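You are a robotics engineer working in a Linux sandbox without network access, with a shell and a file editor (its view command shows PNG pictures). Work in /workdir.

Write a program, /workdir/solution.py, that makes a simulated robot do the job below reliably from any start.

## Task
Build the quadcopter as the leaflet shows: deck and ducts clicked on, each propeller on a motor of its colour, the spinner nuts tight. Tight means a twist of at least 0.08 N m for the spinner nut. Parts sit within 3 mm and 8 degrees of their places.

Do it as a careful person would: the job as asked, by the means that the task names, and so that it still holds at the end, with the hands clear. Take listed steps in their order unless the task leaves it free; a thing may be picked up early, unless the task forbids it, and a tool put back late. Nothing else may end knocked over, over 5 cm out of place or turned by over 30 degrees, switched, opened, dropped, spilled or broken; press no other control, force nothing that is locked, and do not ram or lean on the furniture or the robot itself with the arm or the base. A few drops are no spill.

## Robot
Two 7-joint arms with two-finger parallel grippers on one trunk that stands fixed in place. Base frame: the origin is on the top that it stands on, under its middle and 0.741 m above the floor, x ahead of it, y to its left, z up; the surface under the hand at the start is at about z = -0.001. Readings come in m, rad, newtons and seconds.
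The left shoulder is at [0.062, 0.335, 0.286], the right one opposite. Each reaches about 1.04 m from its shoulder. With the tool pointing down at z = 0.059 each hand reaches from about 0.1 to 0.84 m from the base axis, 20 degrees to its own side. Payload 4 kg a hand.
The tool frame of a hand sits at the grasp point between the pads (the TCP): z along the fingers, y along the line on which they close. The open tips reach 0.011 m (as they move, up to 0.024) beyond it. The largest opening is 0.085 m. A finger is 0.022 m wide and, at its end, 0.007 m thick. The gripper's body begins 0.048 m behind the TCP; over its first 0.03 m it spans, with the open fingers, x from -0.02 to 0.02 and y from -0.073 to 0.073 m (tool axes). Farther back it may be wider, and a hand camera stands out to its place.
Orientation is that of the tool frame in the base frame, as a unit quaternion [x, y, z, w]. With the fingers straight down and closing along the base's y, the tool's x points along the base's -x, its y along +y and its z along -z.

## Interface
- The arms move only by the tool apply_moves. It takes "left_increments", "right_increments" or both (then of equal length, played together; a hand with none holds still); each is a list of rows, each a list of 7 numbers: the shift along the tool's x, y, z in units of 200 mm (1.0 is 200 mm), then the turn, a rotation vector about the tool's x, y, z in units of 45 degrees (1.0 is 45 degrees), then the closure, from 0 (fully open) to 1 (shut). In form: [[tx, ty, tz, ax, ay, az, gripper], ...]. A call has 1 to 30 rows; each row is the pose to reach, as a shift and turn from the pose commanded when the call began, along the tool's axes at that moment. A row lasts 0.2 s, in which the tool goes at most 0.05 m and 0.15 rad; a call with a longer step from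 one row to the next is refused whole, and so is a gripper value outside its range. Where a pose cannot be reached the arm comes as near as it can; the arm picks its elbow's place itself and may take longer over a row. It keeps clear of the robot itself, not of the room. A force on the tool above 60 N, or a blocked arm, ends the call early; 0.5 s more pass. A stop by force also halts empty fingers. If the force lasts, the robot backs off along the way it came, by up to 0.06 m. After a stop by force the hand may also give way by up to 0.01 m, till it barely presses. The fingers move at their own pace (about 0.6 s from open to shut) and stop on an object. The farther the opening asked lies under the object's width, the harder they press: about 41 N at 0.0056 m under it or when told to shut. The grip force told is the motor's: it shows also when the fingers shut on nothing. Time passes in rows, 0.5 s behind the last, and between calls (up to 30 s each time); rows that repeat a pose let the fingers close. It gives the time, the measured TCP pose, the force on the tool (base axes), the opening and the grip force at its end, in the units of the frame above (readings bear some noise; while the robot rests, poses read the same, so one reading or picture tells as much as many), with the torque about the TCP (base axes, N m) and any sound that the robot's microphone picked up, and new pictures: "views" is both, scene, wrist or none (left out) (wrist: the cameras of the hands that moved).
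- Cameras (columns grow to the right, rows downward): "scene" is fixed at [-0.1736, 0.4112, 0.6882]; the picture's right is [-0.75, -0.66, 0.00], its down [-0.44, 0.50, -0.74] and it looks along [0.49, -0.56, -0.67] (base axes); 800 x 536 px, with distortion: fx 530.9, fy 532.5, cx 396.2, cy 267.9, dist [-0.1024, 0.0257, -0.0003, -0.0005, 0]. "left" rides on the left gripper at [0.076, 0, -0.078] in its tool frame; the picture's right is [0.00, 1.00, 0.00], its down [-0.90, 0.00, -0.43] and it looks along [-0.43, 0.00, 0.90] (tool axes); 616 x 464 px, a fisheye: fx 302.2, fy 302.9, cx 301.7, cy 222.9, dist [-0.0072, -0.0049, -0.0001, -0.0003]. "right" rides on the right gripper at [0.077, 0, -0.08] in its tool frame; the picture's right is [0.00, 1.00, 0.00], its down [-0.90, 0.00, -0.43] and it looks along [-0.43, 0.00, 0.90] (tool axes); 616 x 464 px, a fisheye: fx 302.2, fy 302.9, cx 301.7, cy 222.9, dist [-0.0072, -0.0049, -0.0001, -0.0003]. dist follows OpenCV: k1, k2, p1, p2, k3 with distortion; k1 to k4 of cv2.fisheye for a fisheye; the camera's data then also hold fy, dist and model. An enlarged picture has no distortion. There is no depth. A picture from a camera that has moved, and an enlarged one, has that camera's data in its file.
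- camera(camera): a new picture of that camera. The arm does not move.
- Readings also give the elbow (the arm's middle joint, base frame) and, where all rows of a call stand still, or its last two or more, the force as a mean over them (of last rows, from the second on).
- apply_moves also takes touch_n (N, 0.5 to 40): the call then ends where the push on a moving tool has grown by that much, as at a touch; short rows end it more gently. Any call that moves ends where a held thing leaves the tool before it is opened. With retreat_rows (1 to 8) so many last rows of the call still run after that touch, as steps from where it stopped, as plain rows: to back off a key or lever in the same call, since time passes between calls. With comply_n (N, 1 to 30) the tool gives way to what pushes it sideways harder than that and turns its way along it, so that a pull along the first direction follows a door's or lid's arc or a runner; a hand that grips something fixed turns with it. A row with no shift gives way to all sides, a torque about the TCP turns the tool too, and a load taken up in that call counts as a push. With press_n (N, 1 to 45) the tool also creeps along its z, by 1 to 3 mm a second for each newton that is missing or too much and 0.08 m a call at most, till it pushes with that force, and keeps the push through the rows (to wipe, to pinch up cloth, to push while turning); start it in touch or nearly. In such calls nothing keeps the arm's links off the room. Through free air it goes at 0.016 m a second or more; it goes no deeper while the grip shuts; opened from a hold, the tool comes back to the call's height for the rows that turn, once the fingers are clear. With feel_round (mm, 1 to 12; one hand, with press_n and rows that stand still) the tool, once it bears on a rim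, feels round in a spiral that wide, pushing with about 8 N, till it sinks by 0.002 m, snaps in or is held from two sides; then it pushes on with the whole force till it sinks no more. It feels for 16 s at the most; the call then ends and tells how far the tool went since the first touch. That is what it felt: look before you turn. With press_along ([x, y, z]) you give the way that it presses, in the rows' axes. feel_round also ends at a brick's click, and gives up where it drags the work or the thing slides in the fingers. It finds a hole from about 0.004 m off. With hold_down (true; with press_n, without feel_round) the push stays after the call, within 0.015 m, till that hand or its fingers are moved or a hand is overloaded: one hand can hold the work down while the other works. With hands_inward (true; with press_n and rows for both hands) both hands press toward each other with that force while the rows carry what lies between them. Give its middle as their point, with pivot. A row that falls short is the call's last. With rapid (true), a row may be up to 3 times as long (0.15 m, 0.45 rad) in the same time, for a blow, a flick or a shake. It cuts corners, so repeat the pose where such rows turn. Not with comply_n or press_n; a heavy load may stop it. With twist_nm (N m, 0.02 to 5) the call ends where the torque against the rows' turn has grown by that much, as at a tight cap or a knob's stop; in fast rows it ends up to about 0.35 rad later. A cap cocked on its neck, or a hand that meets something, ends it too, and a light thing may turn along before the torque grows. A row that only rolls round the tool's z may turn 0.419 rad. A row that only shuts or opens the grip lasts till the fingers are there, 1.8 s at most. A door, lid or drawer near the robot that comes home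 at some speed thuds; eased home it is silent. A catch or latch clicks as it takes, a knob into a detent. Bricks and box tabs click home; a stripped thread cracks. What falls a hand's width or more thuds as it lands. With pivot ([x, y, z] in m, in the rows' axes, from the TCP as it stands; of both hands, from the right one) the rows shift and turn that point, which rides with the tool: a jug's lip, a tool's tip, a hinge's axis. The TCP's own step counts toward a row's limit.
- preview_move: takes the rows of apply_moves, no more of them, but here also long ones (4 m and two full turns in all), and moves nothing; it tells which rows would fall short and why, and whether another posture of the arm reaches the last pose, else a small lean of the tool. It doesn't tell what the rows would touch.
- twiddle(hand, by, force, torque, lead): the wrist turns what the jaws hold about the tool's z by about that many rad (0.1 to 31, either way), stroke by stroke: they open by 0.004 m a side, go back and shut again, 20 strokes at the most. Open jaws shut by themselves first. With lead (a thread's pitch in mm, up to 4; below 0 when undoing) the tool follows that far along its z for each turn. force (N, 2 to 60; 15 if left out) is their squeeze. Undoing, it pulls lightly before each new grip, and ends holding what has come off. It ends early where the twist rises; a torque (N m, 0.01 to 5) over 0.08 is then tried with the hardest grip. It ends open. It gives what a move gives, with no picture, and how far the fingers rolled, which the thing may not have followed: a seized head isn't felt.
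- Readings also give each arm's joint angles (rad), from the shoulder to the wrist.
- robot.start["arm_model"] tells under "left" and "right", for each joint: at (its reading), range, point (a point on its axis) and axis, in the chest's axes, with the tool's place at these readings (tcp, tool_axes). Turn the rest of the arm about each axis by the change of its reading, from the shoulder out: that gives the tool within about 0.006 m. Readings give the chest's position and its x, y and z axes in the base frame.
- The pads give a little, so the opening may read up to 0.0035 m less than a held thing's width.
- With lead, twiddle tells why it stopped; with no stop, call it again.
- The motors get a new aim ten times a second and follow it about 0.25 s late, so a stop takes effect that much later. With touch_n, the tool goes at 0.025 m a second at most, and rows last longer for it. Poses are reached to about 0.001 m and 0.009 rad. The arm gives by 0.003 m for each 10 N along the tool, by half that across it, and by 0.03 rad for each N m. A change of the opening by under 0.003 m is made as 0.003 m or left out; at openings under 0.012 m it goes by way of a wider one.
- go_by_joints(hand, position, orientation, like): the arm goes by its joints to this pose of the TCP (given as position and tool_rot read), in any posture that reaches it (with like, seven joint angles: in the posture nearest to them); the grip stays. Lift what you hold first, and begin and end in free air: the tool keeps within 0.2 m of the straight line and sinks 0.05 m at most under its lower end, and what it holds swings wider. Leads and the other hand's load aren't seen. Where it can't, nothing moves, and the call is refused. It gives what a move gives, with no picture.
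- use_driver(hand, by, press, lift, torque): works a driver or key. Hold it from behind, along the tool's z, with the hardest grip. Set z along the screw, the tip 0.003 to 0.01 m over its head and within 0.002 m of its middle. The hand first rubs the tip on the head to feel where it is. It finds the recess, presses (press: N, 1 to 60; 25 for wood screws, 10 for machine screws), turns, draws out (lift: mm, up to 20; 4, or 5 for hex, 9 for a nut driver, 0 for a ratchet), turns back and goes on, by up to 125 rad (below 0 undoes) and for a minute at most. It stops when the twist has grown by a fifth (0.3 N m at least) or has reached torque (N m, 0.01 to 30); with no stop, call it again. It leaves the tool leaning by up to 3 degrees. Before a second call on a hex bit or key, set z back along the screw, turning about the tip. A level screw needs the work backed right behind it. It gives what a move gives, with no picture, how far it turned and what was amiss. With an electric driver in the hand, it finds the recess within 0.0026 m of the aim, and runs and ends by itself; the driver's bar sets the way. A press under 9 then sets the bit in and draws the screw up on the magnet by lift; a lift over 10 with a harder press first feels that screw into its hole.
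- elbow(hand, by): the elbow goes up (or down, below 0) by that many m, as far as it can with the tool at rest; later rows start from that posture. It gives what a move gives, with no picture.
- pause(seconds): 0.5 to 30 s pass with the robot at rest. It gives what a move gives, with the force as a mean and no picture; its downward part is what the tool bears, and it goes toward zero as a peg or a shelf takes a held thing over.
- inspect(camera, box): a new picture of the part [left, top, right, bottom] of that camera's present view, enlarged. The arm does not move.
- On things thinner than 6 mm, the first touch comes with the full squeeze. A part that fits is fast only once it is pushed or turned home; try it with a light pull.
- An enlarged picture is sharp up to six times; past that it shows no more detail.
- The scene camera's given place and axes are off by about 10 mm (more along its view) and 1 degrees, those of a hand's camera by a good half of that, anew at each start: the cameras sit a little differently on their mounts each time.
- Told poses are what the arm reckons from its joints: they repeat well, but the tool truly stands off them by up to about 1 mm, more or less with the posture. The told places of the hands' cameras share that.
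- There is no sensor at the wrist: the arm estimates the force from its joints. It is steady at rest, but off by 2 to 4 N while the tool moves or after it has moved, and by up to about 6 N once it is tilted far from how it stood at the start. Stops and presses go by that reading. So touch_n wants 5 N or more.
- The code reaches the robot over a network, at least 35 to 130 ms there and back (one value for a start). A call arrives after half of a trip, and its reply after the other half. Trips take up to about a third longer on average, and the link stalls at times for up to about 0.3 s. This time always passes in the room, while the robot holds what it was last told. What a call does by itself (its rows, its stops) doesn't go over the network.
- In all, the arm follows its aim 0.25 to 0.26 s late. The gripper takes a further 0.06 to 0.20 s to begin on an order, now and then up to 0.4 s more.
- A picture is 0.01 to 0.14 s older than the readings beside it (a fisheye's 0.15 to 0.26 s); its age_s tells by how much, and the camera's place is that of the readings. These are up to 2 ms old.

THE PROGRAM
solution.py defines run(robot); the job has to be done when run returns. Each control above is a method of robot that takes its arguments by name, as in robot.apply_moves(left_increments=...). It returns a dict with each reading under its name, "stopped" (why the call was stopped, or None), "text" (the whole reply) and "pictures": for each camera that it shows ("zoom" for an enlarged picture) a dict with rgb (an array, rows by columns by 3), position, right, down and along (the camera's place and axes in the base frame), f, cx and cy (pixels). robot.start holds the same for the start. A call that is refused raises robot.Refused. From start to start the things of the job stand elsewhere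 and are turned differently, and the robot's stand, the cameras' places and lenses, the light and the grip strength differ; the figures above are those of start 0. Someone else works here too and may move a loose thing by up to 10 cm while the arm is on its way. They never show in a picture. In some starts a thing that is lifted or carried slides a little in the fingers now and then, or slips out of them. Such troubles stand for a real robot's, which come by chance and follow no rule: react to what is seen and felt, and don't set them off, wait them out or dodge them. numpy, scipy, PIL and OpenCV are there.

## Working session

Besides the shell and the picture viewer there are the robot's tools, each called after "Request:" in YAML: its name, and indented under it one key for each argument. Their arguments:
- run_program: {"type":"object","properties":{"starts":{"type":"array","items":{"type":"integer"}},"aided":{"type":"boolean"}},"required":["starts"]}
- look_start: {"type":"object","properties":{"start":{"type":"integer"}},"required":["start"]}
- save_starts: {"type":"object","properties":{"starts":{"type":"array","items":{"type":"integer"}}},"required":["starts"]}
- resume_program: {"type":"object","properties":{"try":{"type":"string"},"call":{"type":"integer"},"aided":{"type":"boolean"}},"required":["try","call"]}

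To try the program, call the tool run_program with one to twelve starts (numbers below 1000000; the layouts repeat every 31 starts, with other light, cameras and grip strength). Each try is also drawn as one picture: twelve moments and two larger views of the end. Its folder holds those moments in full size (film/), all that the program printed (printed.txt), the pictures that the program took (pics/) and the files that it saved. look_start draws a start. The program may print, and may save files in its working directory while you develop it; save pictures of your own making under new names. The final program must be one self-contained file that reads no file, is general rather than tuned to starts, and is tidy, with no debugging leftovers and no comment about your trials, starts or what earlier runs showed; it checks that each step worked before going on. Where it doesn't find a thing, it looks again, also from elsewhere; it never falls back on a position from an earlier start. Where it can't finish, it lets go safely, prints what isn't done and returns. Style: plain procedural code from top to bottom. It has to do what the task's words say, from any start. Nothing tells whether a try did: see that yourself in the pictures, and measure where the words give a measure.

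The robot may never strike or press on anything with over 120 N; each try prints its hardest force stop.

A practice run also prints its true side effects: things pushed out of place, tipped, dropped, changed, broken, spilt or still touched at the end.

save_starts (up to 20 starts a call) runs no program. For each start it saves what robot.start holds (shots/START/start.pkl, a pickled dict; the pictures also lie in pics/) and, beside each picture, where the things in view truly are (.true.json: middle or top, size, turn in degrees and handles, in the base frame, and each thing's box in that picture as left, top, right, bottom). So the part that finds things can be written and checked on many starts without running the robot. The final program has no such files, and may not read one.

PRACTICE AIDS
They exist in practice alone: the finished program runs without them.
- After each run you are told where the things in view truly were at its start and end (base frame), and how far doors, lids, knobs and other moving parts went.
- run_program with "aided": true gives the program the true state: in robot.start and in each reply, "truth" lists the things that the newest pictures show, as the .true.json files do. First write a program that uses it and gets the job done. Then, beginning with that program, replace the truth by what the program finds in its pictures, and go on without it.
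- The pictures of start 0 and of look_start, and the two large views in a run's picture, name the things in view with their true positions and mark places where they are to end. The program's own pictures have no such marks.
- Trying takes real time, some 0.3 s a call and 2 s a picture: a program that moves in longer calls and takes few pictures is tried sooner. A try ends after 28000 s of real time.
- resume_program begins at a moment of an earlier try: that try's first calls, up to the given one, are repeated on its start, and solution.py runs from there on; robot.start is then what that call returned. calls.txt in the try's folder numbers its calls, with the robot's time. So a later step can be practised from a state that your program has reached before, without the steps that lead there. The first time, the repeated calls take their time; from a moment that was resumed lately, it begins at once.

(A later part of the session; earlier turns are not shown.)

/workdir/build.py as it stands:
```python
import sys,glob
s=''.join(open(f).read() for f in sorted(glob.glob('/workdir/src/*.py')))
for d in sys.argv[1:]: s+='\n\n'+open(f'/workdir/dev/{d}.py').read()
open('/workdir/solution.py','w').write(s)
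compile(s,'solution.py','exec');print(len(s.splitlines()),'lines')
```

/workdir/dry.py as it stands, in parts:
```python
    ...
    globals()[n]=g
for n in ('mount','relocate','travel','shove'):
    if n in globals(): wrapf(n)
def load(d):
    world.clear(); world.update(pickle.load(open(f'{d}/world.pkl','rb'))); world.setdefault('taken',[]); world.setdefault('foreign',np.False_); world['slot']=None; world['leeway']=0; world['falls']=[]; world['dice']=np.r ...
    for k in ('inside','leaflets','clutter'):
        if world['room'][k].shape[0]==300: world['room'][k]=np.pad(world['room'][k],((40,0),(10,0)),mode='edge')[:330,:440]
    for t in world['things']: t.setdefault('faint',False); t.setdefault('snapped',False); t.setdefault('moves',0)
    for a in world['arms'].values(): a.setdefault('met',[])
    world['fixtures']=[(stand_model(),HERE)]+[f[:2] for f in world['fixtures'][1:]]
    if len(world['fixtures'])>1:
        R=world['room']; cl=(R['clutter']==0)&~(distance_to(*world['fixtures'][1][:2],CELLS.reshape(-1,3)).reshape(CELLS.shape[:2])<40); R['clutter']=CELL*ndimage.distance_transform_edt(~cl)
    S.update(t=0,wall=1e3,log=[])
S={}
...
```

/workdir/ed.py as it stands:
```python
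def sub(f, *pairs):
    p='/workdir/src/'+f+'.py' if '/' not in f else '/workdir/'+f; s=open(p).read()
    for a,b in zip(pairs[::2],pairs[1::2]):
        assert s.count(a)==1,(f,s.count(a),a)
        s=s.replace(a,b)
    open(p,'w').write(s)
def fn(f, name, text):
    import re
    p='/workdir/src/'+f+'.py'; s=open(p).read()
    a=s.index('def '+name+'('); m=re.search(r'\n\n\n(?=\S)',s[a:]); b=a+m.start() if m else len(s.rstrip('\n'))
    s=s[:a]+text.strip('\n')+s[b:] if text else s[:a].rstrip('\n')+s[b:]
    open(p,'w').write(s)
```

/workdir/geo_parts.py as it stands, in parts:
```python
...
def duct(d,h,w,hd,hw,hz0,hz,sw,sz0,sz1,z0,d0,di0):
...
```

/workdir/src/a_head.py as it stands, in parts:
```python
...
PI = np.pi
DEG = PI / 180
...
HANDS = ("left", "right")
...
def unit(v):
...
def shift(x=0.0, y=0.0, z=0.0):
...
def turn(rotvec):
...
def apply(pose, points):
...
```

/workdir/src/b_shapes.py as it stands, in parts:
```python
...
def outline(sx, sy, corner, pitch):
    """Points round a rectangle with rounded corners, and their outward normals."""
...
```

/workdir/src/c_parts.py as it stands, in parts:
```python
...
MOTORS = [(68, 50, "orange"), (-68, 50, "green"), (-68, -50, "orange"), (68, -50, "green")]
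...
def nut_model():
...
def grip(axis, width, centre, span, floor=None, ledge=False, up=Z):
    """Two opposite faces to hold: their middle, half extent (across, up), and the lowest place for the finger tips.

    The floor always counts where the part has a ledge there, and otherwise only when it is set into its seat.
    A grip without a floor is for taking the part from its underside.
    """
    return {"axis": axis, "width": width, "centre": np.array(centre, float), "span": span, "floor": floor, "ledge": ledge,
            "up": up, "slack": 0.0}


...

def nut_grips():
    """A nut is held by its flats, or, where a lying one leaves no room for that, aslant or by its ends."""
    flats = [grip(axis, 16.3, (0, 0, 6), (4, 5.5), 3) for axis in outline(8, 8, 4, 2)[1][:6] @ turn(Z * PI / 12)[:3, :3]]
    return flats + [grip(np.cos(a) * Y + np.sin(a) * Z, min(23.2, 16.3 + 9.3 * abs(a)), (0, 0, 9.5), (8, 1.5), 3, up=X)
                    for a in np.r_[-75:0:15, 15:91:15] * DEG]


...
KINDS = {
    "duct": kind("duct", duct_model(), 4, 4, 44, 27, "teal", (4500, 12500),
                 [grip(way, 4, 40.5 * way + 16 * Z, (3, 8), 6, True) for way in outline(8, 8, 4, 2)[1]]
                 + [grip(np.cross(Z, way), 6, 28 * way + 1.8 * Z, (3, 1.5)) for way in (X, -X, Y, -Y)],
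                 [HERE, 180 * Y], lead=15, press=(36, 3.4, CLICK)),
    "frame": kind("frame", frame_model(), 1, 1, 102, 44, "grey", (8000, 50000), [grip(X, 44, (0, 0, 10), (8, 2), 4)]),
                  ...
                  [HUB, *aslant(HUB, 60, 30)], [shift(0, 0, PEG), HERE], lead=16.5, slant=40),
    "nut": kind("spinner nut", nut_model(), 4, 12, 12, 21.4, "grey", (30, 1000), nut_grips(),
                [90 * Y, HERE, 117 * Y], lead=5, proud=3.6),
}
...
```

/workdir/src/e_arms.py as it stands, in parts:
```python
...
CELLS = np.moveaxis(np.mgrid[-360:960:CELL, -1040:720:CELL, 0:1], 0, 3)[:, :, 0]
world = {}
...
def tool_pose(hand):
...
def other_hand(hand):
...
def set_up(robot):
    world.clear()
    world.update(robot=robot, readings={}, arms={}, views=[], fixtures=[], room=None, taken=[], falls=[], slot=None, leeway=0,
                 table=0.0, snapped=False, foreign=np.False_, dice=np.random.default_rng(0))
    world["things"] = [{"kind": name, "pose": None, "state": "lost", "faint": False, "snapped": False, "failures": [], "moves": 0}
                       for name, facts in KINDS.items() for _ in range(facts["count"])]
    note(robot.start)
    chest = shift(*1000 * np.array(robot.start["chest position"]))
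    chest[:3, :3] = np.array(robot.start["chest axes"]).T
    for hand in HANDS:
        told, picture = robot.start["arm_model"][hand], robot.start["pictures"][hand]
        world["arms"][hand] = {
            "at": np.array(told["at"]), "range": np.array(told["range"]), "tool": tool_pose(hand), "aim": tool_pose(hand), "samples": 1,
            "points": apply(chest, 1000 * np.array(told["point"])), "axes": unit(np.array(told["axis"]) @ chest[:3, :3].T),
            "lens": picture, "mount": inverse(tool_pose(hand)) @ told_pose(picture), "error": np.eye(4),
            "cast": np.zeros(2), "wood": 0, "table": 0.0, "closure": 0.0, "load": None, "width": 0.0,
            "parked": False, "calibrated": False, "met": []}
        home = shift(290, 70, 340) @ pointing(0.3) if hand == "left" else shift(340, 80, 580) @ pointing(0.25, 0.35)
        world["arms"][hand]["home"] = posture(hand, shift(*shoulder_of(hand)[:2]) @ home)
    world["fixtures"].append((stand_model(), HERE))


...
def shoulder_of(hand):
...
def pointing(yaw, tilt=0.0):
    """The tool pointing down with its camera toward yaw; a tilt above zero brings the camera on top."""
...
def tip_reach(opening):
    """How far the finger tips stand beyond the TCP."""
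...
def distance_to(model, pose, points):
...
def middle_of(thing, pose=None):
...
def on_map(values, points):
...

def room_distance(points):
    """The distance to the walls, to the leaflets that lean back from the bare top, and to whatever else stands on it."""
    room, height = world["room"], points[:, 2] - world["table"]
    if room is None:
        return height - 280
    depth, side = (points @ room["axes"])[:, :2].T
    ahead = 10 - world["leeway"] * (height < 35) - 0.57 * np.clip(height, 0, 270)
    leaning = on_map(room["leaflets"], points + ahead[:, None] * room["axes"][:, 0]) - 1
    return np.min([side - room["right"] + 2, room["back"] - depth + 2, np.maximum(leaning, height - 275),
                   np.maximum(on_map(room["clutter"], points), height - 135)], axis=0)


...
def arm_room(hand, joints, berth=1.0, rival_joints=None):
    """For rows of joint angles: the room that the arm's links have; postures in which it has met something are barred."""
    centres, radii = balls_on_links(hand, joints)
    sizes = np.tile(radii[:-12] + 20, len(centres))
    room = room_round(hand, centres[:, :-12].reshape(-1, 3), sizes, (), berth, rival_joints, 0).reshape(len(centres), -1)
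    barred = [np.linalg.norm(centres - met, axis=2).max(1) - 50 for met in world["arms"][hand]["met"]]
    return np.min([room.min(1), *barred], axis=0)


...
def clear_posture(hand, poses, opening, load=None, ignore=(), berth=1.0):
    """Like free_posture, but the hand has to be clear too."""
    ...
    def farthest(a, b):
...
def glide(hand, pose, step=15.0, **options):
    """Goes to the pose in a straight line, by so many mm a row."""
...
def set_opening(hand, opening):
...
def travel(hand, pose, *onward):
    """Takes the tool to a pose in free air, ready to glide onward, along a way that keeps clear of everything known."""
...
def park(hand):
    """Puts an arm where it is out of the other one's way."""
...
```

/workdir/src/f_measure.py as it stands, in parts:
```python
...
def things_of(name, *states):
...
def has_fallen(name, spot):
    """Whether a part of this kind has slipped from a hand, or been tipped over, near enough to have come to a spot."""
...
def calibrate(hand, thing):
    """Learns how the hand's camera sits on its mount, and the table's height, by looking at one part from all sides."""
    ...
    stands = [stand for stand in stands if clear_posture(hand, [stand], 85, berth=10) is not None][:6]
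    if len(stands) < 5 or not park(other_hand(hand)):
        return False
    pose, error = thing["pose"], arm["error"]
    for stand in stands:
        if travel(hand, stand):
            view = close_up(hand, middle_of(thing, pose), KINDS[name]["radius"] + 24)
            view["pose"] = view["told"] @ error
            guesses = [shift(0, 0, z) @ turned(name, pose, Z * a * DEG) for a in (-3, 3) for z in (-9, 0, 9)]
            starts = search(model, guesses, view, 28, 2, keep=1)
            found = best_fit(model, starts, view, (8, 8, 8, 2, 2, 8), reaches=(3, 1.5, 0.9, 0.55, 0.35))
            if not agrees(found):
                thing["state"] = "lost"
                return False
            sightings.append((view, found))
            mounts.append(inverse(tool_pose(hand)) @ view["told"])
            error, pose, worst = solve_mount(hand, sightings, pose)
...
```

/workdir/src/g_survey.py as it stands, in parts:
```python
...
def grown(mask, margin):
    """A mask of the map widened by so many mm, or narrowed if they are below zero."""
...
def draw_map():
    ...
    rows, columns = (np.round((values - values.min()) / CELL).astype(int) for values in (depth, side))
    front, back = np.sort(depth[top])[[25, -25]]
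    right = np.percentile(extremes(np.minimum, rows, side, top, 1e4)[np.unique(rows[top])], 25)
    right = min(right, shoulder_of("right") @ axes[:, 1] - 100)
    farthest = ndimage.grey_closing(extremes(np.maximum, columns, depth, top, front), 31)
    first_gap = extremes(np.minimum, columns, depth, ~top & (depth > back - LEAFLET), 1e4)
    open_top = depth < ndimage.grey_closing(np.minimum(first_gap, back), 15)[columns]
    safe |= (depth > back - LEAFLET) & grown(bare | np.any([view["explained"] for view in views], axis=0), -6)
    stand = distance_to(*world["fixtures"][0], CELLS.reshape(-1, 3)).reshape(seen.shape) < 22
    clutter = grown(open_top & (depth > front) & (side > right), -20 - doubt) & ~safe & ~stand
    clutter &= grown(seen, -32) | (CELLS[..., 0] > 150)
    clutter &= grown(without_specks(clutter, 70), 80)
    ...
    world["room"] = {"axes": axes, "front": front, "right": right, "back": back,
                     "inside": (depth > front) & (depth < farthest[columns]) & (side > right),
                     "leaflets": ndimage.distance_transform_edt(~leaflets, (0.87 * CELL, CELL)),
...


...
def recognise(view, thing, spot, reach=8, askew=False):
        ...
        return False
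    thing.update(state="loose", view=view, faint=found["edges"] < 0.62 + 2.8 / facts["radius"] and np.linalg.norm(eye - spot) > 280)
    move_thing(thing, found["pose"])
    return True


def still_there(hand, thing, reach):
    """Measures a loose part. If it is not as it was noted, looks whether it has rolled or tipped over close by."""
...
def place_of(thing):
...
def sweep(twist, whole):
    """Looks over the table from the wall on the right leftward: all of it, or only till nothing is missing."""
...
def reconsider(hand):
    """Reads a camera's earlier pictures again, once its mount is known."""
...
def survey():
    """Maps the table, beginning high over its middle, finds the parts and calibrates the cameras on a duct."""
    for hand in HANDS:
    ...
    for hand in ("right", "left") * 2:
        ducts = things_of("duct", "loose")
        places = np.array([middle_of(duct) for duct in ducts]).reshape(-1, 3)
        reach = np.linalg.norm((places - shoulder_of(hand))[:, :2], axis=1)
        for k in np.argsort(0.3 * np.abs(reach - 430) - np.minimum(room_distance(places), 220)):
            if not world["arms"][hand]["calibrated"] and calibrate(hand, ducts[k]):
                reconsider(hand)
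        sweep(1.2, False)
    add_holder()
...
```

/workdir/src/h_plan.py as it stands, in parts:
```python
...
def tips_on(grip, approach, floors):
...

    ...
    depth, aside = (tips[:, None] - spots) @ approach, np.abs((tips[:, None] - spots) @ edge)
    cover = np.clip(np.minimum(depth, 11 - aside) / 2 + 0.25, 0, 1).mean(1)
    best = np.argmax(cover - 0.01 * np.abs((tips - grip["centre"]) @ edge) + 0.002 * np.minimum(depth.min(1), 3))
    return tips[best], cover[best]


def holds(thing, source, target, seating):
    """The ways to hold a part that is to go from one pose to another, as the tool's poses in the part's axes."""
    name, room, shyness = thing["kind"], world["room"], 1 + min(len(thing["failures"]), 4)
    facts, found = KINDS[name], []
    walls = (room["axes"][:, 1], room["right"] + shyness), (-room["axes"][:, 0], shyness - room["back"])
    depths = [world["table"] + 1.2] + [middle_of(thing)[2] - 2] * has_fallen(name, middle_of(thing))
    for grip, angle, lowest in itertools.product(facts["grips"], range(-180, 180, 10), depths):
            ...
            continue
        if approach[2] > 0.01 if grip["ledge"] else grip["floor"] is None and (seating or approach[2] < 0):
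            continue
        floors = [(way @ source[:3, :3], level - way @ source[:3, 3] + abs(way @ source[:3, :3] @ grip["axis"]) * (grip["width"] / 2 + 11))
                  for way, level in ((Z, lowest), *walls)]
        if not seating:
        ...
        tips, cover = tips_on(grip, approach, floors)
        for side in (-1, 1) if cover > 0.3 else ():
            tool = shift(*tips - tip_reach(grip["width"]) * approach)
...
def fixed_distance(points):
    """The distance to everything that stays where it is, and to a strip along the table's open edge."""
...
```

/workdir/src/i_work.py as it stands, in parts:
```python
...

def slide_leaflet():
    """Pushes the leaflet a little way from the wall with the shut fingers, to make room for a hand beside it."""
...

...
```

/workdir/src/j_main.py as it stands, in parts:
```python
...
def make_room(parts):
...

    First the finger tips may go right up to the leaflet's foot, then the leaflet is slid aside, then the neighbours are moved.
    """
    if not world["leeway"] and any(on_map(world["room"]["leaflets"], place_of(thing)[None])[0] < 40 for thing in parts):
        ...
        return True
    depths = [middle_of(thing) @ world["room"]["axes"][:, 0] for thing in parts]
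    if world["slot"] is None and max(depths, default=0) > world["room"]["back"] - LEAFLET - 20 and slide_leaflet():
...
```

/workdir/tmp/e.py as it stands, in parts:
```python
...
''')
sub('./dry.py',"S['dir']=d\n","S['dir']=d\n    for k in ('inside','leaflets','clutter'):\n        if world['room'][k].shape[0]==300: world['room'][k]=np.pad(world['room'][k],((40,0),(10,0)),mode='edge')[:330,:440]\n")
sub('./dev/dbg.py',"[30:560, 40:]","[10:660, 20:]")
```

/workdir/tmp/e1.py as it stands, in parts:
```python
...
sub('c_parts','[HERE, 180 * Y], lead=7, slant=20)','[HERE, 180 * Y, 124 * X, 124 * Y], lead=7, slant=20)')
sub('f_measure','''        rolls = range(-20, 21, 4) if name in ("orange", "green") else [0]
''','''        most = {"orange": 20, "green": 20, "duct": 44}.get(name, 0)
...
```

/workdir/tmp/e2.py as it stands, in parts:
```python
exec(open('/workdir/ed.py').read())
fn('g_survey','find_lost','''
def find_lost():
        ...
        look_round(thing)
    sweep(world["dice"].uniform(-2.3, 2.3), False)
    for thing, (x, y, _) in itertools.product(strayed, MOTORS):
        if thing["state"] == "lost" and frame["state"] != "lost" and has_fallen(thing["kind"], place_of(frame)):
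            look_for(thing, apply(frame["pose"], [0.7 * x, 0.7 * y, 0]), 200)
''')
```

View /workdir/tmp/m.png

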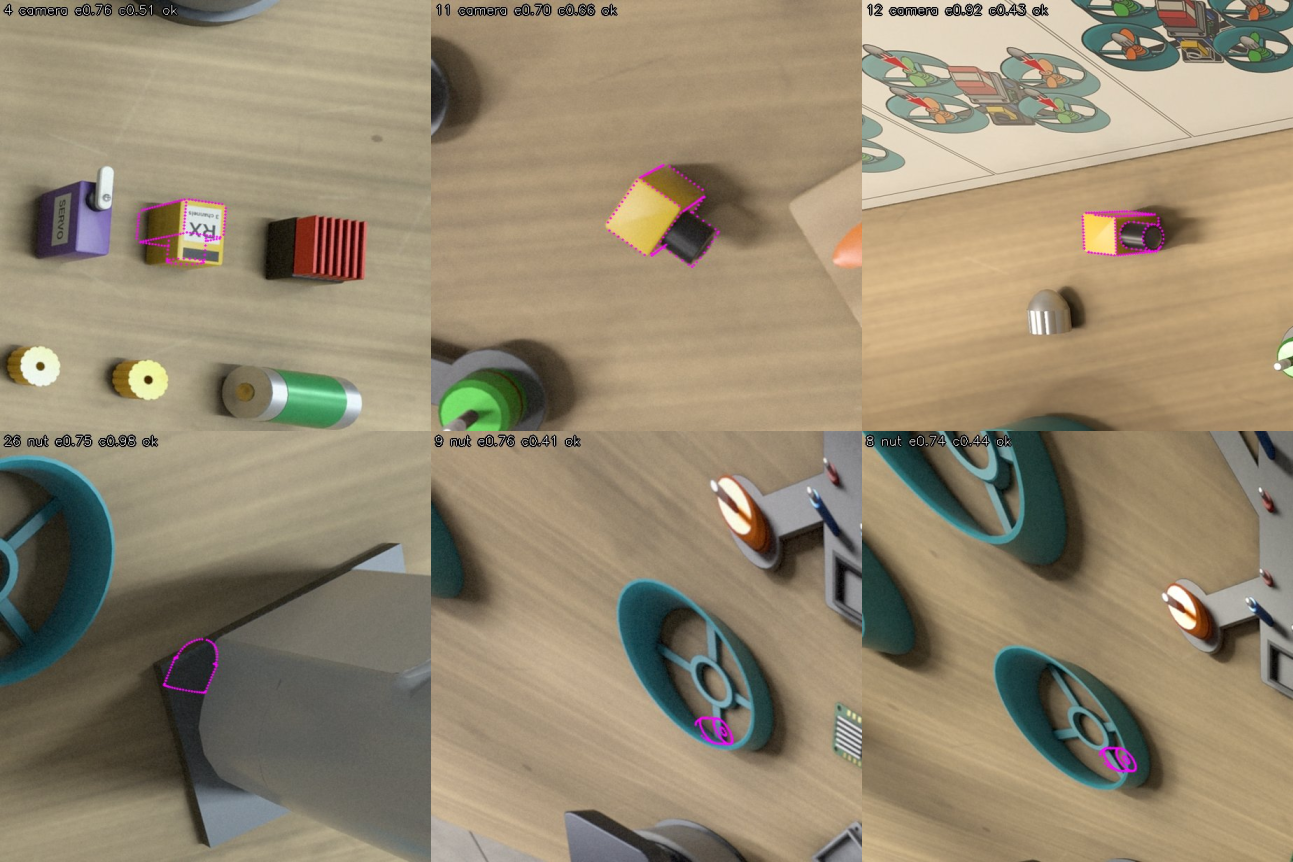

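```bash
cd /workdir && python3 - <<'E'
exec(open('ed.py').read())
sub('g_survey',
'''    """Maps the table, beginning high over its middle, finds the parts and calibrates the cameras on a duct."""''',
'''    """Maps the table, beginning high over its middle, finds the parts and calibrates the cameras on one of them."""''',
'''        ducts = things_of("duct", "loose")
        places = np.array([middle_of(duct) for duct in ducts]).reshape(-1, 3)
        reach = np.linalg.norm((places - shoulder_of(hand))[:, :2], axis=1)
        for k in np.argsort(0.3 * np.abs(reach - 430) - np.minimum(room_distance(places), 220)):
            if not world["arms"][hand]["calibrated"] and calibrate(hand, ducts[k]):
                reconsider(hand)
''','''        for name in ("duct", "frame", "deck"):
            parts = things_of(name, "loose")
            places = np.array([middle_of(thing) for thing in parts]).reshape(-1, 3)
            reach = np.linalg.norm((places - shoulder_of(hand))[:, :2], axis=1)
            for k in np.argsort(0.3 * np.abs(reach - 430) - np.minimum(room_distance(places), 220)):
                if not world["arms"][hand]["calibrated"] and calibrate(hand, parts[k]):
                    reconsider(hand)
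''',
'''    thing.update(state="loose", view=view, faint=found["edges"] < 0.62 + 2.8 / facts["radius"] and np.linalg.norm(eye - spot) > 280)
''','''    faint = found["edges"] < 0.62 + 2.8 / facts["radius"] + 0.1 * (found["colours"] < 0.7)
    thing.update(state="loose", view=view, faint=faint and np.linalg.norm(eye - spot) > 280)
''',
'''    stand = distance_to(*world["fixtures"][0], CELLS.reshape(-1, 3)).reshape(seen.shape) < 22
    clutter = grown(open_top & (depth > front) & (side > right), -20 - doubt) & ~safe & ~stand
''','''    stand = distance_to(*world["fixtures"][0], CELLS.reshape(-1, 3) - 10 * Z).reshape(seen.shape) < 2
    clutter = grown(open_top & (depth > front) & (side > right), -20 - doubt) & ~safe & ~grown(stand, 20)
''',
'''"inside": (depth > front) & (depth < farthest[columns]) & (side > right),''',
'''"inside": (depth > front) & (depth < farthest[columns]) & (side > right) & seen & ~stand,''',
'''    sweep(world["dice"].uniform(-2.3, 2.3), False)
    for thing, (x, y, _) in itertools.product(strayed, MOTORS):
''','''    sweep(world["dice"].uniform(-2.3, 2.3), False)
    if any(thing["state"] == "lost" and not has_fallen(thing["kind"], place_of(thing)) for thing in strayed):
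        world["foreign"] = np.False_
    for thing, (x, y, _) in itertools.product(strayed, MOTORS):
''')
sub('f_measure','for a in (-3, 3) for z in (-9, 0, 9)]','for a in (-3, 0, 3) for z in (-9, 0, 9)]')
E
cat tmp/asl.py; python3 tmp/asl.py
```

```text
import glob,re
for f in sorted(glob.glob('runs/02[5-9]*/log.txt')+glob.glob('runs/03*/log.txt')+glob.glob('runs/04*/log.txt')):
    L=open(f).read().split('\n')
    for i,l in enumerate(L):
        m=re.match(r'\s*> relocate <nut loose (.*?)> <plan (\w+) w([\d.]+) .*hold (.*) target',l)
        if m and float(m[3])>16.4:
            j=next(k for k in range(i,len(L)) if '< relocate' in L[k] or k==len(L)-1)
            t='\n'.join(L[i:j+1])
            print(f[5:-8],i+1,re.sub(' +',' ',m[1]),m[2],m[3][:4],re.sub(' +',' ',m[4]),'|',L[j].strip()[11:16],'nohold' if '< take_hold False' in t else '', 'SLIP' if 'left the tool' in t else '')
025_start14 430 [224.54 21.22 3.77] yaw -17.7 tilt 117.0 left 18.7 [-21.81 1.55 3.7 ] yaw 0.0 tilt 90.0 | False  
025_start14 446 [224.73 20.92 3.83] yaw -17.7 tilt 117.0 right 18.7 [-21.81 1.55 3.7 ] yaw 0.0 tilt 90.0 | False  
025_start14 464 [225. 22.31 3.57] yaw -17.8 tilt 117.0 right 18.7 [-19.93 1.87 2.53] yaw -5.4 tilt 70.7 | False  
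025_start14 480 [224.23 22.3 3.7 ] yaw -17.8 tilt 117.0 right 18.7 [-20.64 2.04 1.89] yaw -2.6 tilt 80.3 | False  
025_start14 496 [224.41 22.19 3.72] yaw -17.8 tilt 117.0 right 18.7 [-18.11 2.67 -0.45] yaw -8.5 tilt 61.1 | False  
025_start14 512 [223.48 22.53 3.66] yaw -17.7 tilt 117.0 right 18.7 [-21.81 1.55 3.7 ] yaw 0.0 tilt 90.0 | False  
025_start14 528 [224.29 22.23 3.61] yaw -17.7 tilt 117.0 right 18.7 [-20.64 2.04 1.89] yaw -2.6 tilt 80.3 | False  
025_start2 230 [ 562.07 -359.32 2.34] yaw -171.5 tilt 90.0 right 18.7 [-19.44 -0.9 6.14] yaw 2.6 tilt 80.3 | False  SLIP
025_start20 372 [ 289.51 -481.81 4.29] yaw 151.4 tilt 90.0 left 23.2 [-17.29 -10.31 15.45] yaw 144.0 tilt 112.5 | False  
025_start20 391 [ 289.45 -481.53 4.16] yaw 151.4 tilt 90.0 left 23.2 [-19.94 -6.07 13. ] yaw -56.3 tilt 104.5 | False  
025_start20 407 [ 289.43 -480.94 3.99] yaw 151.2 tilt 90.0 left 23.2 [-19.94 -6.07 13. ] yaw -56.3 tilt 104.5 | False  
025_start20 423 [ 289.41 -481.41 4.17] yaw 151.4 tilt 90.0 left 23.2 [-19.1 -7.7 13.95] yaw 134.1 tilt 108.7 | False  
025_start20 439 [ 289.57 -481.64 4.14] yaw 151.4 tilt 90.0 left 23.2 [-19.94 -6.07 13. ] yaw -56.3 tilt 104.5 | False  
025_start20 455 [ 289.58 -481.33 4.12] yaw 151.3 tilt 90.0 left 23.2 [-19.1 -7.7 13.95] yaw 134.1 tilt 108.7 | False  
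025_start20 471 [ 289.77 -481.89 4.16] yaw 151.3 tilt 90.0 left 23.2 [-17.29 -10.31 15.45] yaw 144.0 tilt 112.5 | False  
025_start20 487 [ 289.75 -481.65 4.23] yaw 151.4 tilt 90.0 left 23.2 [-19.94 -6.07 13. ] yaw -56.3 tilt 104.5 | False  
025_start20 503 [ 289.56 -481.42 4.16] yaw 151.3 tilt 90.0 left 23.2 [-17.29 -11.5 12.58] yaw 141.0 tilt 101.4 | False  
025_start6 271 [ 543.93 -448.04 1.39] yaw 106.2 tilt 90.0 right 23.2 [-19.74 -7.15 9.5 ] yaw -70.0 tilt 90.0 | True   
025_start8 328 [ 666.73 -258.24 4.13] yaw -19.5 tilt 90.0 right 18.7 [-19.44 0.9 6.14] yaw -2.6 tilt 80.3 | True   
025_start9 222 [ 292.68 -367.75 -0.09] yaw -139.4 tilt 90.0 left 23.2 [-19.24 -2.98 7.78] yaw 101.5 tilt 85.0 | True   
026_start32 1104 [ 76.08 -452.3 4.38] yaw -26.4 tilt 90.0 right 23.2 [-17.29 8.42 17.92] yaw -149.3 tilt 122.8 | False  
026_start32 1134 [ 323.92 -478.61 4.04] yaw -8.9 tilt 90.0 right 21.1 [-19.34 1.73 12.49] yaw -5.0 tilt 98.6 | True   
026_start32 1267 [ 74.88 -452.03 4.16] yaw -26.3 tilt 90.0 right 23.2 [-17.29 8.42 17.92] yaw -149.3 tilt 122.8 | False  
026_start34 1318 [ 696.88 -280.77 0.37] yaw -50.8 tilt 90.0 right 18.7 [-19.93 -1.87 2.53] yaw 5.4 tilt 70.7 | True   
026_start35 1358 [ 569.68 -708.61 2.41] yaw 24.7 tilt 90.0 right 23.2 [-19.74 6.91 11.35] yaw 69.4 tilt 95.1 | True   
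026_start35 1482 [ 306.41 -686.91 2.4 ] yaw -69.3 tilt 90.0 right 18.7 [-20.21 -0. 9.5 ] yaw -0.0 tilt 90.0 | True   
026_start37 972 [ 542.9 -448.01 0.05] yaw 106.0 tilt 90.0 right 23.2 [-19.74 -7.15 9.5 ] yaw -70.0 tilt 90.0 | True   
026_start39 1173 [ 666.15 -258.99 3.62] yaw -19.7 tilt 90.0 right 18.7 [-19.44 0.9 6.14] yaw -2.6 tilt 80.3 | True   
026_start40 1090 [ 292.59 -367.88 -0.88] yaw -139.4 tilt 90.0 right 21.1 [-19.34 1.73 6.51] yaw -5.0 tilt 81.4 | True   
026_start41 1133 [ 528.21 -384.07 0.19] yaw -17.9 tilt 90.0 right 23.2 [-19.24 3.44 9.5 ] yaw 80.0 tilt 90.0 | False  SLIP
026_start42 1651 [ 225.78 -402.39 -1.18] yaw -160.2 tilt 90.0 right 18.7 [-19.93 1.87 2.53] yaw -5.4 tilt 70.7 | True   
026_start42 1924 [ 525.46 -679.12 -1.16] yaw -0.8 tilt 90.0 right 23.2 [-19.74 7.15 9.5 ] yaw 70.0 tilt 90.0 | True   
031_start36 1192 [ 161.49 -273.22 8.21] yaw -53.6 tilt 90.0 left 23.2 [-19.24 2.43 11.93] yaw 76.0 tilt 97.1 | False  SLIP
031_start38 1414 [ 456.12 -841.4 -2.47] yaw -7.5 tilt 90.0 right 23.2 [-19.24 2.98 7.78] yaw 78.5 tilt 85.0 | True   
031_start43 1207 [ 226.64 -489.6 0.49] yaw -62.7 tilt 90.0 right 23.2 [-19.24 2.43 11.93] yaw 76.0 tilt 97.1 | True   
031_start43 1328 [ 390.38 -605.75 0.48] yaw -8.8 tilt 90.0 right 23.2 [-19.94 11.01 9.5 ] yaw 60.0 tilt 90.0 | True   
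031_start46 1033 [ 515.57 -164.99 2.06] yaw -10.9 tilt 90.0 left 18.7 [-20.21 0. 9.5 ] yaw 0.0 tilt 90.0 | True   
031_start46 1288 [ 618.86 -278.98 2.04] yaw 48.7 tilt 90.0 right 18.7 [-20.21 0. 9.5 ] yaw 0.0 tilt 90.0 | True   
031_start47 1296 [ 651.18 -468.81 0.64] yaw -34.5 tilt 90.0 right 18.7 [-19.93 1.87 2.53] yaw -5.4 tilt 70.7 | True   
031_start48 1304 [ 385.94 -801.35 4.22] yaw -170.4 tilt 90.0 right 23.2 [-19.74 -5.06 4.44] yaw -62.8 tilt 76.0 | False  
031_start48 1463 [ 458.59 -146.49 8.71] yaw -177.3 tilt 117.0 right 18.7 [-19.93 -1.87 2.53] yaw 5.4 tilt 70.7 | True   
031_start49 1121 [ 452.11 -340.05 3.68] yaw -21.8 tilt 90.0 right 23.2 [-19.24 2.43 11.93] yaw 76.0 tilt 97.1 | False  
031_start51 1191 [ 289.48 -481.69 5.72] yaw 151.6 tilt 90.0 left 23.2 [-19.94 -8.84 14.6 ] yaw -56.3 tilt 104.5 | False  SLIP
031_start73 996 [ 225.12 -402.7 3.28] yaw -160.4 tilt 90.0 right 18.7 [-19.93 1.87 2.53] yaw -5.4 tilt 70.7 | True   
031_start73 1408 [ 524. -680.52 3.25] yaw -0.9 tilt 90.0 right 23.2 [-19.94 9.86 6.86] yaw 59.1 tilt 82.6 | False  
031_start73 1429 [ 524.6 -679.55 3.25] yaw -1.1 tilt 90.0 right 23.2 [-19.74 6.91 7.65] yaw 69.4 tilt 84.9 | False  
031_start73 1453 [ 524.53 -679.71 3.37] yaw -1.1 tilt 90.0 right 23.2 [-19.74 7.15 9.5 ] yaw 70.0 tilt 90.0 | True   
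031_start95 1093 [ 562.15 -358.46 6.08] yaw -171.5 tilt 90.0 right 18.7 [-19.44 -0.9 6.14] yaw 2.6 tilt 80.3 | True   
032_start31 385 [ 439.42 -114.96 2.61] yaw 71.6 tilt 90.0 left 23.2 [-20.01 0. 9.5 ] yaw -90.0 tilt 90.0 | False  
032_start32 4436 [ 74.59 -452.79 4.49] yaw -25.9 tilt 90.0 right 23.2 [-17.29 8.42 17.92] yaw -149.3 tilt 122.8 | False  
032_start32 4465 [ 324.09 -478.61 4.48] yaw -8.8 tilt 90.0 right 21.1 [-19.34 1.73 12.49] yaw -5.0 tilt 98.6 | False  
032_start39 635 [ 666.53 -258.78 5.01] yaw -19.5 tilt 90.0 right 18.7 [-19.44 0.9 6.14] yaw -2.6 tilt 80.3 | False  
032_start46 1389 [ 515.67 -164.87 2.93] yaw -11.0 tilt 90.0 left 18.7 [-20.21 0. 9.5 ] yaw 0.0 tilt 90.0 | True   
033_start32 1723 [ 407.03 -173.13 4.71] yaw -129.0 tilt 90.9 right 23.2 [-21.61 -2.7 8.78] yaw 90.0 tilt 90.0 | True   
033_start32 1855 [ 75.96 -452.28 5.48] yaw -26.2 tilt 90.0 right 23.2 [-17.29 8.42 17.92] yaw -149.3 tilt 122.8 | True   
033_start35 541 [ 293.45 -382.76 1.98] yaw 130.4 tilt 90.0 right 18.7 [-19.44 -0.9 6.14] yaw 2.6 tilt 80.3 | True   
033_start36 1934 [ 162.01 -272.93 8.57] yaw -53.3 tilt 90.0 left 21.1 [-19.34 1.73 12.49] yaw -5.0 tilt 98.6 | True   
033_start39 2568 [ 666.02 -258.25 4.86] yaw -19.3 tilt 90.0 right 18.7 [-19.44 0.9 6.14] yaw -2.6 tilt 80.3 | True   
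033_start41 1420 [409.51 97.74 3.69] yaw -37.1 tilt 117.2 right 18.7 [-20.64 -2.04 1.89] yaw 2.6 tilt 80.3 | True   
033_start50 1376 [ 526.34 -136.8 2.22] yaw 124.7 tilt 90.0 right 23.2 [-20.01 0. 9.5 ] yaw -90.0 tilt 90.0 | False nohold 
033_start50 1487 [ 538.45 -120.64 6.78] yaw 128.4 tilt 117.0 right 18.7 [-21.81 1.55 3.7 ] yaw 0.0 tilt 90.0 | False  
035_start50 146 [ 526.34 -136.8 2.22] yaw 124.7 tilt 90.0 right 23.2 [-20.01 0. 9.5 ] yaw -90.0 tilt 90.0 | False nohold 
035_start50 251 [ 538.45 -120.64 6.78] yaw 128.4 tilt 117.0 left 21.1 [-24.43 1.73 12.49] yaw -139.1 tilt 115.7 | False nohold 
035_start50 295 [ 537.58 -121.4 7.06] yaw 128.9 tilt 116.9 left 21.1 [-22.83 2.93 4.43] yaw 40.9 tilt 64.3 | False nohold 
035_start50 348 [ 550.63 -128.33 5.35] yaw 147.7 tilt 103.3 left 23.2 [-24.14 -0.32 9.18] yaw -117.2 tilt 104.0 | False nohold 
035_start50 751 [ 551.12 -128.88 4.37] yaw 147.9 tilt 99.6 left 23.2 [-24.34 1.28 10.78] yaw -129.2 tilt 110.7 | False nohold 
036_start21 1121 [ 337.3 -463.68 5.73] yaw -6.8 tilt 90.0 right 23.2 [-19.94 9.47 6.96] yaw 59.1 tilt 82.6 | False  SLIP
036_start21 1435 [ 312.99 -469.51 5.73] yaw -10.3 tilt 90.0 right 23.2 [-19.74 15.15 9.5 ] yaw 70.0 tilt 90.0 | False nohold 
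036_start21 1459 [ 313.6 -468.79 5.8 ] yaw -10.1 tilt 90.0 right 23.2 [-19.74 15.55 9.5 ] yaw 70.0 tilt 90.0 | False nohold 
036_start21 1480 [ 313.56 -468.87 5.8 ] yaw -10.1 tilt 90.0 left 23.2 [-19.94 13.72 5.82] yaw 59.1 tilt 82.6 | False nohold SLIP
036_start21 1507 [ 314.67 -467.81 6.94] yaw -10.7 tilt 89.7 left 23.2 [-19.94 11.96 2.6 ] yaw 56.3 tilt 75.5 | False nohold 
036_start22 1428 [ 520.74 -296.89 -0.46] yaw -44.6 tilt 90.0 right 23.2 [-20.01 -0. 9.5 ] yaw 90.0 tilt 90.0 | True   
036_start23 1246 [ 677.39 -471.55 3.64] yaw -43.9 tilt 90.0 right 18.7 [-19.44 -0.9 6.14] yaw 2.6 tilt 80.3 | True   
036_start26 1276 [ 531.75 -403.99 5.84] yaw 27.1 tilt 90.0 right 18.7 [-19.44 0.9 12.86] yaw -2.6 tilt 99.7 | True   
036_start27 1094 [ 680.37 -344.3 3.99] yaw -134.2 tilt 90.0 right 23.2 [-19.24 -3.32 8.61] yaw -79.7 tilt 87.4 | True   
036_start28 1283 [ 635.93 -369.66 6.19] yaw 139.2 tilt 90.0 right 18.7 [-19.93 -2.8 19.95] yaw 5.4 tilt 109.3 | True   
036_start29 1331 [ 56.52 -473.37 7.1 ] yaw -82.6 tilt 90.0 right 23.2 [-19.94 -6.77 11.31] yaw 120.9 tilt 97.4 | False nohold 
036_start29 1353 [ 58.01 -472.46 7.21] yaw -83.5 tilt 90.0 right 23.2 [-19.94 6.07 13. ] yaw 56.3 tilt 104.5 | False nohold 
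036_start29 1375 [ 56.79 -472.88 7.27] yaw -83.3 tilt 90.0 right 23.2 [-19.1 8.98 11.9 ] yaw 49.0 tilt 99.6 | True   
036_start30 1335 [ 429.01 -362.11 4.03] yaw -4.3 tilt 90.0 right 21.1 [-19.34 1.73 12.49] yaw -5.0 tilt 98.6 | True   
036_start67 1337 [ 61.62 -403.04 3.21] yaw -4.5 tilt 90.0 right 18.7 [-15.11 -3.03 20.82] yaw 171.5 tilt 146.8 | False  
```

```bash
cd /workdir && python3 - <<'E'
exec(open('ed.py').read())
sub('c_parts',
'''            "up": up, "slack": 0.0}''','''            "up": up, "slack": 0.0, "pinch": False}''')
fn('c_parts','nut_grips','''
def pinch(skin, up, angle):
    """A level grip on a lying part, by the two points of its skin that the pads meet first."""
    axis = apply(turn(up * angle), Y)
    a, b = skin[np.argmax(skin @ axis)], skin[np.argmin(skin @ axis)]
    span = (np.abs([np.cross(axis, up), up] @ (a - b)) / 2 + 2) / 0.8
    return {**grip(axis, (a - b) @ axis, (a + b) / 2, span, 3, up=up), "pinch": True}


def nut_grips(rests):
    """A nut is held by its flats; a lying one that leaves no room for that is pinched aslant or by its ends."""
    model = nut_model()
    skin = np.vstack([model["edges"][:, :3]] + [limb[:3] + limb[6] * outline(8, 8, 4, 0.3)[1] for limb in model["limbs"]])
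    flats = [grip(axis, 16.3, (0, 0, 6), (4, 5.5), 3) for axis in outline(8, 8, 4, 2)[1][:6] @ turn(Z * PI / 12)[:3, :3]]
    return flats + [pinch(skin, turn(rest * DEG)[2, :3], angle * DEG) for rest in rests for angle in range(10, 180, 10)]
''')
sub('c_parts','nut_grips(),\n','nut_grips([90 * Y, 117 * Y]),\n')
sub('e_arms','''def room_distance(points):
''','''def walls():
    """For the right wall and the back one: the way into the room, and the wall's level along it."""
    room = world["room"]
    return (room["axes"][:, 1], room["right"] + 5), (-room["axes"][:, 0], 5 - room["back"])


def room_distance(points):
''','''    depth, side = (points @ room["axes"])[:, :2].T
    ahead''','''    ahead''',
'''    return np.min([side - room["right"] + 2, room["back"] - depth + 2, np.maximum(leaning, height - 275),
                   np.maximum(on_map(room["clutter"], points), height - 135)], axis=0)''',
'''    return np.min([np.maximum(leaning, height - 275), np.maximum(on_map(room["clutter"], points), height - 135)]
                  + [points @ way - level - 2 * (height > 35) for way, level in walls()], axis=0)''',
'np.tile(radii[:-12] + 20, len(centres))','np.tile(radii[:-12] + 20, len(centres))')
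sub('h_plan','''    cover = np.clip(np.minimum(depth, 11 - aside) / 2 + 0.25, 0, 1).mean(1)
''','''    cover = (np.min if grip["pinch"] else np.mean)(np.clip(np.minimum(depth, 11 - aside) / 2 + 0.25, 0, 1), axis=1)
''','''    name, room, shyness = thing["kind"], world["room"], 1 + min(len(thing["failures"]), 4)
    facts, found = KINDS[name], []
    walls = (room["axes"][:, 1], room["right"] + shyness), (-room["axes"][:, 0], shyness - room["back"])
''','''    name, facts, found = thing["kind"], KINDS[thing["kind"]], []
    bounds = [(way, level + 1.5 + min(len(thing["failures"]), 3)) for way, level in walls()]
''','((Z, lowest), *walls)]','((Z, lowest), *bounds)]',
'''        if approach[2] > 0.01 if''','''        if grip["pinch"] and min(source[2, :3] @ grip["up"], target[2, :3] @ grip["up"]) < 0.95:
            continue
        if approach[2] > 0.01 if''',
'if cover > 0.3 else ():','if cover > (0.6 if grip["pinch"] else 0.3) else ():')
sub('i_work','''def slide_leaflet():''','''def roll_out(nut):
    """Rolls a lying nut away from what it lies against, under the end face of the shut fingers."""
    middle, centre = middle_of(nut), np.r_[apply(nut["pose"], 6 * Z)[:2], world["table"] + 8.2]
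    ways = np.outer([1, -1], unit(np.cross(nut["pose"][:3, 2], Z)))
    gains = fixed_distance(centre + 20 * ways) - fixed_distance(centre[None])
    way, leans = ways[gains.argmax()], [(1, 0), (-1, 0), (1, 20), (-1, 20), (1, 28), (1, 36), (-1, 44), (-1, 50)]
    for length, (side, lean), hand in itertools.product((18, 14, 10, 7, 5), leans, HANDS) if gains.max() > 8 else ():
        tool = pointing(np.arctan2(*side * way[1::-1]), -side * lean * DEG)
        start = shift(*centre) @ tool @ shift(side * (9 - length), 0, -6.4 - tip_reach(0))
        end = shift(*length * way) @ start @ shift(side * length)
        poses = [start @ shift(0, 0, -40), start, end, end @ shift(0, 0, -40)]
        if world["arms"][hand]["calibrated"] and clear_posture(hand, poses, 0, ignore=[nut]) is not None and park(other_hand(hand)):
            nut["rolls"] += 1
            set_opening(hand, 0)
            if travel(hand, *poses) and still_there(hand, nut, 3):
                found = shift(*middle_of(nut) - middle)
                if not glide(hand, found @ start, step=2, touch_n=14)["stopped"]:
                    glide(hand, found @ end, step=1.5, touch_n=14)
                glide(hand, tool_pose(hand) @ shift(0, 0, -40), step=4)
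                nut["pose"] = shift(*length * way) @ nut["pose"]
                still_there(hand, nut, 20)
            return True
    return False


def slide_leaflet():''')
sub('e_arms','''"failures": [], "moves": 0}
''','''"failures": [], "moves": 0, "rolls": 0}
''')
sub('j_main','''    First the finger tips may go right up to the leaflet's foot, then the leaflet is slid aside, then the neighbours are moved.
''','''    First the finger tips may go right up to the leaflet's foot, then a nut is rolled out, then the leaflet is slid aside,
    then the neighbours are moved.
''','''    depths = [middle_of(thing) @''','''    if any(thing["kind"] == "nut" and thing["state"] == "loose" and thing["pose"][2, 2] < 0.5 and thing["rolls"] < 4
           and fixed_distance(middle_of(thing)[None])[0] < 25 and roll_out(thing) for thing in parts):
        return True
    depths = [middle_of(thing) @''')
sub('./dry.py',"t.setdefault('moves',0)","t.setdefault('moves',0); t.setdefault('rolls',0)",
"for n in ('mount',","_ro=roll_out\ndef roll_out(t):\n    r=_ro(t); S['log'].append('s:ROLL' if r else 's:noroll'); return r\nfor n in ('mount',")
E
python3 build.py && cat off.py && python3 - <<'E'
exec(open('/workdir/off.py').read())
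for g in KINDS['nut']['grips'][6:]: print(g['axis'].round(2),round(g['width'],1),g['centre'].round(1),np.round(g['span'],1),g['up'].round(2))
E
time python3 dry.py runs/036_start21 -v | tail -15
```

```text
2365 lines
import pickle,glob,json,sys,time
exec(''.join(open(f).read() for f in sorted(glob.glob('/workdir/src/*.py'))))
class FakeRobot:
    class Refused(Exception):pass
    def __init__(s,n): s.start=pickle.load(open(f'/workdir/shots/{n}/start.pkl','rb'))
NAMES = {'orange propeller': 'orange', 'small camera': 'camera', 'quadcopter frame': 'frame', 'spinner nut': 'nut', 'flight battery': 'battery',
          'flight board': 'board', 'propeller duct': 'duct', 'battery deck': 'deck', 'green propeller': 'green'}
np.set_printoptions(suppress=True, precision=2, linewidth=170)
def truth_pose(t):
    k = NAMES[t['name']]; c = 1000 * np.array(t['centre']); foot = 1000 * t['foot_top_z'][0]
    p = shift(c[0], c[1], foot) @ turn(Z * t['yaw'] * DEG)
    if k == 'nut' and t['tilt'] > 45: p = p @ KINDS['nut']['rests'][0]
    if k == 'camera': p = p @ shift(0, 5.5, 0)
    return k, p
def truth(n):
    out={}
    for f in glob.glob(f'/workdir/shots/{n}/pics/*.true.json'):
        for t in json.load(open(f))['things']: out[(t['name'],tuple(t['centre']))]=t
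    return list(out.values())
def ps(p): return f"{p[:3,3]} yaw {yaw_of(p)/DEG:.1f} tilt {np.degrees(np.arccos(np.clip(p[2,2],-1,1))):.1f}"
[-0.    0.98 -0.17] 18.1 [0. 0. 6.] [8.1 3.2] [-1.  0.  0.]
[-0.    0.94 -0.34] 19.6 [0.2 0.7 8.1] [8.9 3. ] [-1.  0.  0.]
[-0.    0.87 -0.5 ] 21.1 [0.2 0.9 8.6] [7.4 3. ] [-1.  0.  0.]
[-0.    0.77 -0.64] 22.3 [0.2 1.6 9.5] [6.3 3. ] [-1.  0.  0.]
[-0.    0.64 -0.77] 23.1 [0.2 1.9 9.9] [4.5 3. ] [-1.  0.  0.]
[-0.    0.5  -0.87] 23.5 [ 0.2  2.3 10.2] [2.5 2.9] [-1.  0.  0.]
[-0.    0.34 -0.94] 23.3 [ 0.3  3.2 10.6] [3.8 2.9] [-1.  0.  0.]
[-0.    0.17 -0.98] 22.6 [ 0.3  3.6 10.7] [5.8 2.9] [-1.  0.  0.]
[-0.  0. -1.] 21.4 [-2.4  2.9 10.7] [6.1 6.7] [-1.  0.  0.]
[-0.   -0.17 -0.98] 22.6 [-0.3 -3.6 10.7] [5.8 2.9] [-1.  0.  0.]
[-0.   -0.34 -0.94] 23.3 [-0.3 -3.2 10.6] [3.8 2.9] [-1.  0.  0.]
[-0.   -0.5  -0.87] 23.5 [-0.2 -2.3 10.2] [2.5 2.9] [-1.  0.  0.]
[-0.   -0.64 -0.77] 23.1 [-0.2 -1.9  9.9] [4.5 3. ] [-1.  0.  0.]
[-0.   -0.77 -0.64] 22.3 [-0.2 -1.6  9.5] [6.3 3. ] [-1.  0.  0.]
[-0.   -0.87 -0.5 ] 21.1 [-0.2 -0.9  8.6] [7.4 3. ] [-1.  0.  0.]
[-0.   -0.94 -0.34] 19.6 [-0.2 -0.7  8.1] [8.9 3. ] [-1.  0.  0.]
[-0.   -0.98 -0.17] 18.1 [0. 0. 6.] [8.1 3.2] [-1.  0.  0.]
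[ 0.08  0.98 -0.15] 18.0 [0. 0. 6.] [7.6 5.3] [-0.89  0.   -0.45]
[ 0.16  0.94 -0.3 ] 19.2 [ 0. -0.  6.] [6.3 4. ] [-0.89  0.   -0.45]
[ 0.23  0.87 -0.45] 20.6 [0.1 1.  8.6] [7.3 5.5] [-0.89  0.   -0.45]
[ 0.29  0.77 -0.57] 21.8 [0.5 1.1 9.1] [6.1 5. ] [-0.89  0.   -0.45]
[ 0.35  0.64 -0.68] 22.7 [0.8 1.4 9.5] [4.9 4.4] [-0.89  0.   -0.45]
[ 0.39  0.5  -0.77] 23.2 [1.2 1.5 9.9] [3.6 3.9] [-0.89  0.   -0.45]
[ 0.43  0.34 -0.84] 23.4 [ 1.9  1.3 10.2] [3.  3.1] [-0.89  0.   -0.45]
[ 0.45  0.17 -0.88] 23.5 [ 2.6  1.  10.4] [2.7 2.7] [-0.89  0.   -0.45]
[ 0.45  0.   -0.89] 23.5 [ 2.7  0.3 10.4] [2.8 2.6] [-0.89  0.   -0.45]
[ 0.45 -0.17 -0.88] 23.5 [ 2.6 -1.  10.4] [2.7 2.7] [-0.89  0.   -0.45]
[ 0.43 -0.34 -0.84] 23.4 [ 1.9 -1.3 10.2] [3.  3.1] [-0.89  0.   -0.45]
[ 0.39 -0.5  -0.77] 23.2 [ 1.2 -1.5  9.9] [3.6 3.9] [-0.89  0.   -0.45]
[ 0.35 -0.64 -0.68] 22.7 [ 0.8 -1.4  9.5] [4.9 4.4] [-0.89  0.   -0.45]
[ 0.29 -0.77 -0.57] 21.8 [ 0.5 -1.1  9.1] [6.1 5. ] [-0.89  0.   -0.45]
[ 0.23 -0.87 -0.45] 20.6 [ 0.1 -1.   8.6] [7.3 5.5] [-0.89  0.   -0.45]
[ 0.16 -0.94 -0.3 ] 19.2 [-0. -0.  6.] [6.3 4. ] [-0.89  0.   -0.45]
[ 0.08 -0.98 -0.15] 18.0 [-0.  0.  6.] [7.6 5.3] [-0.89  0.   -0.45]
mount orange right [ 394.06 -290.94   13.64] yaw 103.2 tilt 0.0 -> [-68.  -50.   27.6] yaw -90.0 tilt 0.0 hold [ 0.    0.   26.03] yaw 180.0 tilt 180.0 True
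mount green right [ 475.63 -271.71   13.63] yaw 103.3 tilt 0.0 -> [ 68.  -50.   27.6] yaw -90.0 tilt 0.0 hold [ 0.    0.   26.03] yaw 180.0 tilt 180.0 True
relocate nut right [ 657.51 -333.62    5.76] yaw 9.5 tilt 90.0 -> [427.42 122.14   6.34] yaw -108.7 tilt 90.0 hold [-19.17  -1.9   11.4 ] yaw 117.3 tilt 99.4 True
relocate nut right [427.42 122.14   5.73] yaw -108.7 tilt 90.0 -> [424.   112.    -1.82] yaw 11.3 tilt 0.0 hold [-20.18  -0.    17.54] yaw 0.0 tilt 120.0 True
mount nut right [424.   112.    -2.43] yaw 11.3 tilt 0.0 -> [68. 50. 36.] yaw 180.0 tilt 0.0 hold [ 0.    0.   27.88] yaw 30.0 tilt 180.0 True
relocate nut right [ 549.61 -188.29    5.75] yaw -179.3 tilt 90.0 -> [417.09 103.83   6.34] yaw 49.8 tilt 90.0 hold [-18.28  -0.     6.  ] yaw 0.0 tilt 90.0 True
relocate nut left [417.09 103.83   5.73] yaw 49.8 tilt 90.0 -> [424.   112.    -1.82] yaw 19.8 tilt 0.0 hold [-19.31  -0.    19.87] yaw 0.0 tilt 130.0 True
mount nut left [424.  112.   -1.2] yaw 19.8 tilt 0.0 -> [-68.  50.  36.] yaw 30.0 tilt 0.0 hold [ 0.   -0.   27.88] yaw -60.0 tilt 180.0 True
relocate nut left [461.97  42.52   5.71] yaw 177.3 tilt 90.0 -> [430.9  101.63   6.34] yaw -31.7 tilt 90.0 hold [-18.28  -0.     6.  ] yaw 0.0 tilt 90.0 True
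relocate nut right [430.9  101.63   6.95] yaw -31.7 tilt 90.0 -> [424.   112.    -1.82] yaw -1.7 tilt 0.0 hold [-20.18  -0.    17.54] yaw 0.0 tilt 120.0 True
mount nut left [424.   112.    -2.43] yaw -1.7 tilt 0.0 -> [-68. -50.  36.] yaw 90.0 tilt 0.0 hold [ 0.   -0.   27.88] yaw -30.0 tilt 180.0 True
relocate nut left [ 338.96 -449.77    5.73] yaw 169.0 tilt 90.0 -> [257.84   4.21   6.34] yaw -156.8 tilt 90.0 hold [-19.79   1.54   8.87] yaw 58.4 tilt 80.2 True
relocate nut left [257.84   4.21   6.95] yaw -156.8 tilt 90.0 -> [248.     0.    -1.82] yaw -126.8 tilt 0.0 hold [-20.18  -0.    17.54] yaw 0.0 tilt 120.0 True
mount nut left [248.    0.   -1.2] yaw -126.8 tilt 0.0 -> [ 68. -50.  36.] yaw 60.0 tilt 0.0 hold [ 0.    0.   27.88] yaw 60.0 tilt 180.0 True
_start21   ok  cpu 55 robot 1613 wall 1 r:fram.l came.l boar.l r:deck.r deck.r batt.r duct.l duct.l duct.l duct.r oran.r gree.r oran.r gree.r r:nut.r r:nut.r nut.r r:nut.r r:nut.l nut.l r:nut.l r:nut.r nut.l s:ROLL r:nut.l r:nut.l nut.l nut moves 8
real	0m55.987s
user	0m55.808s
sys	0m0.084s
```

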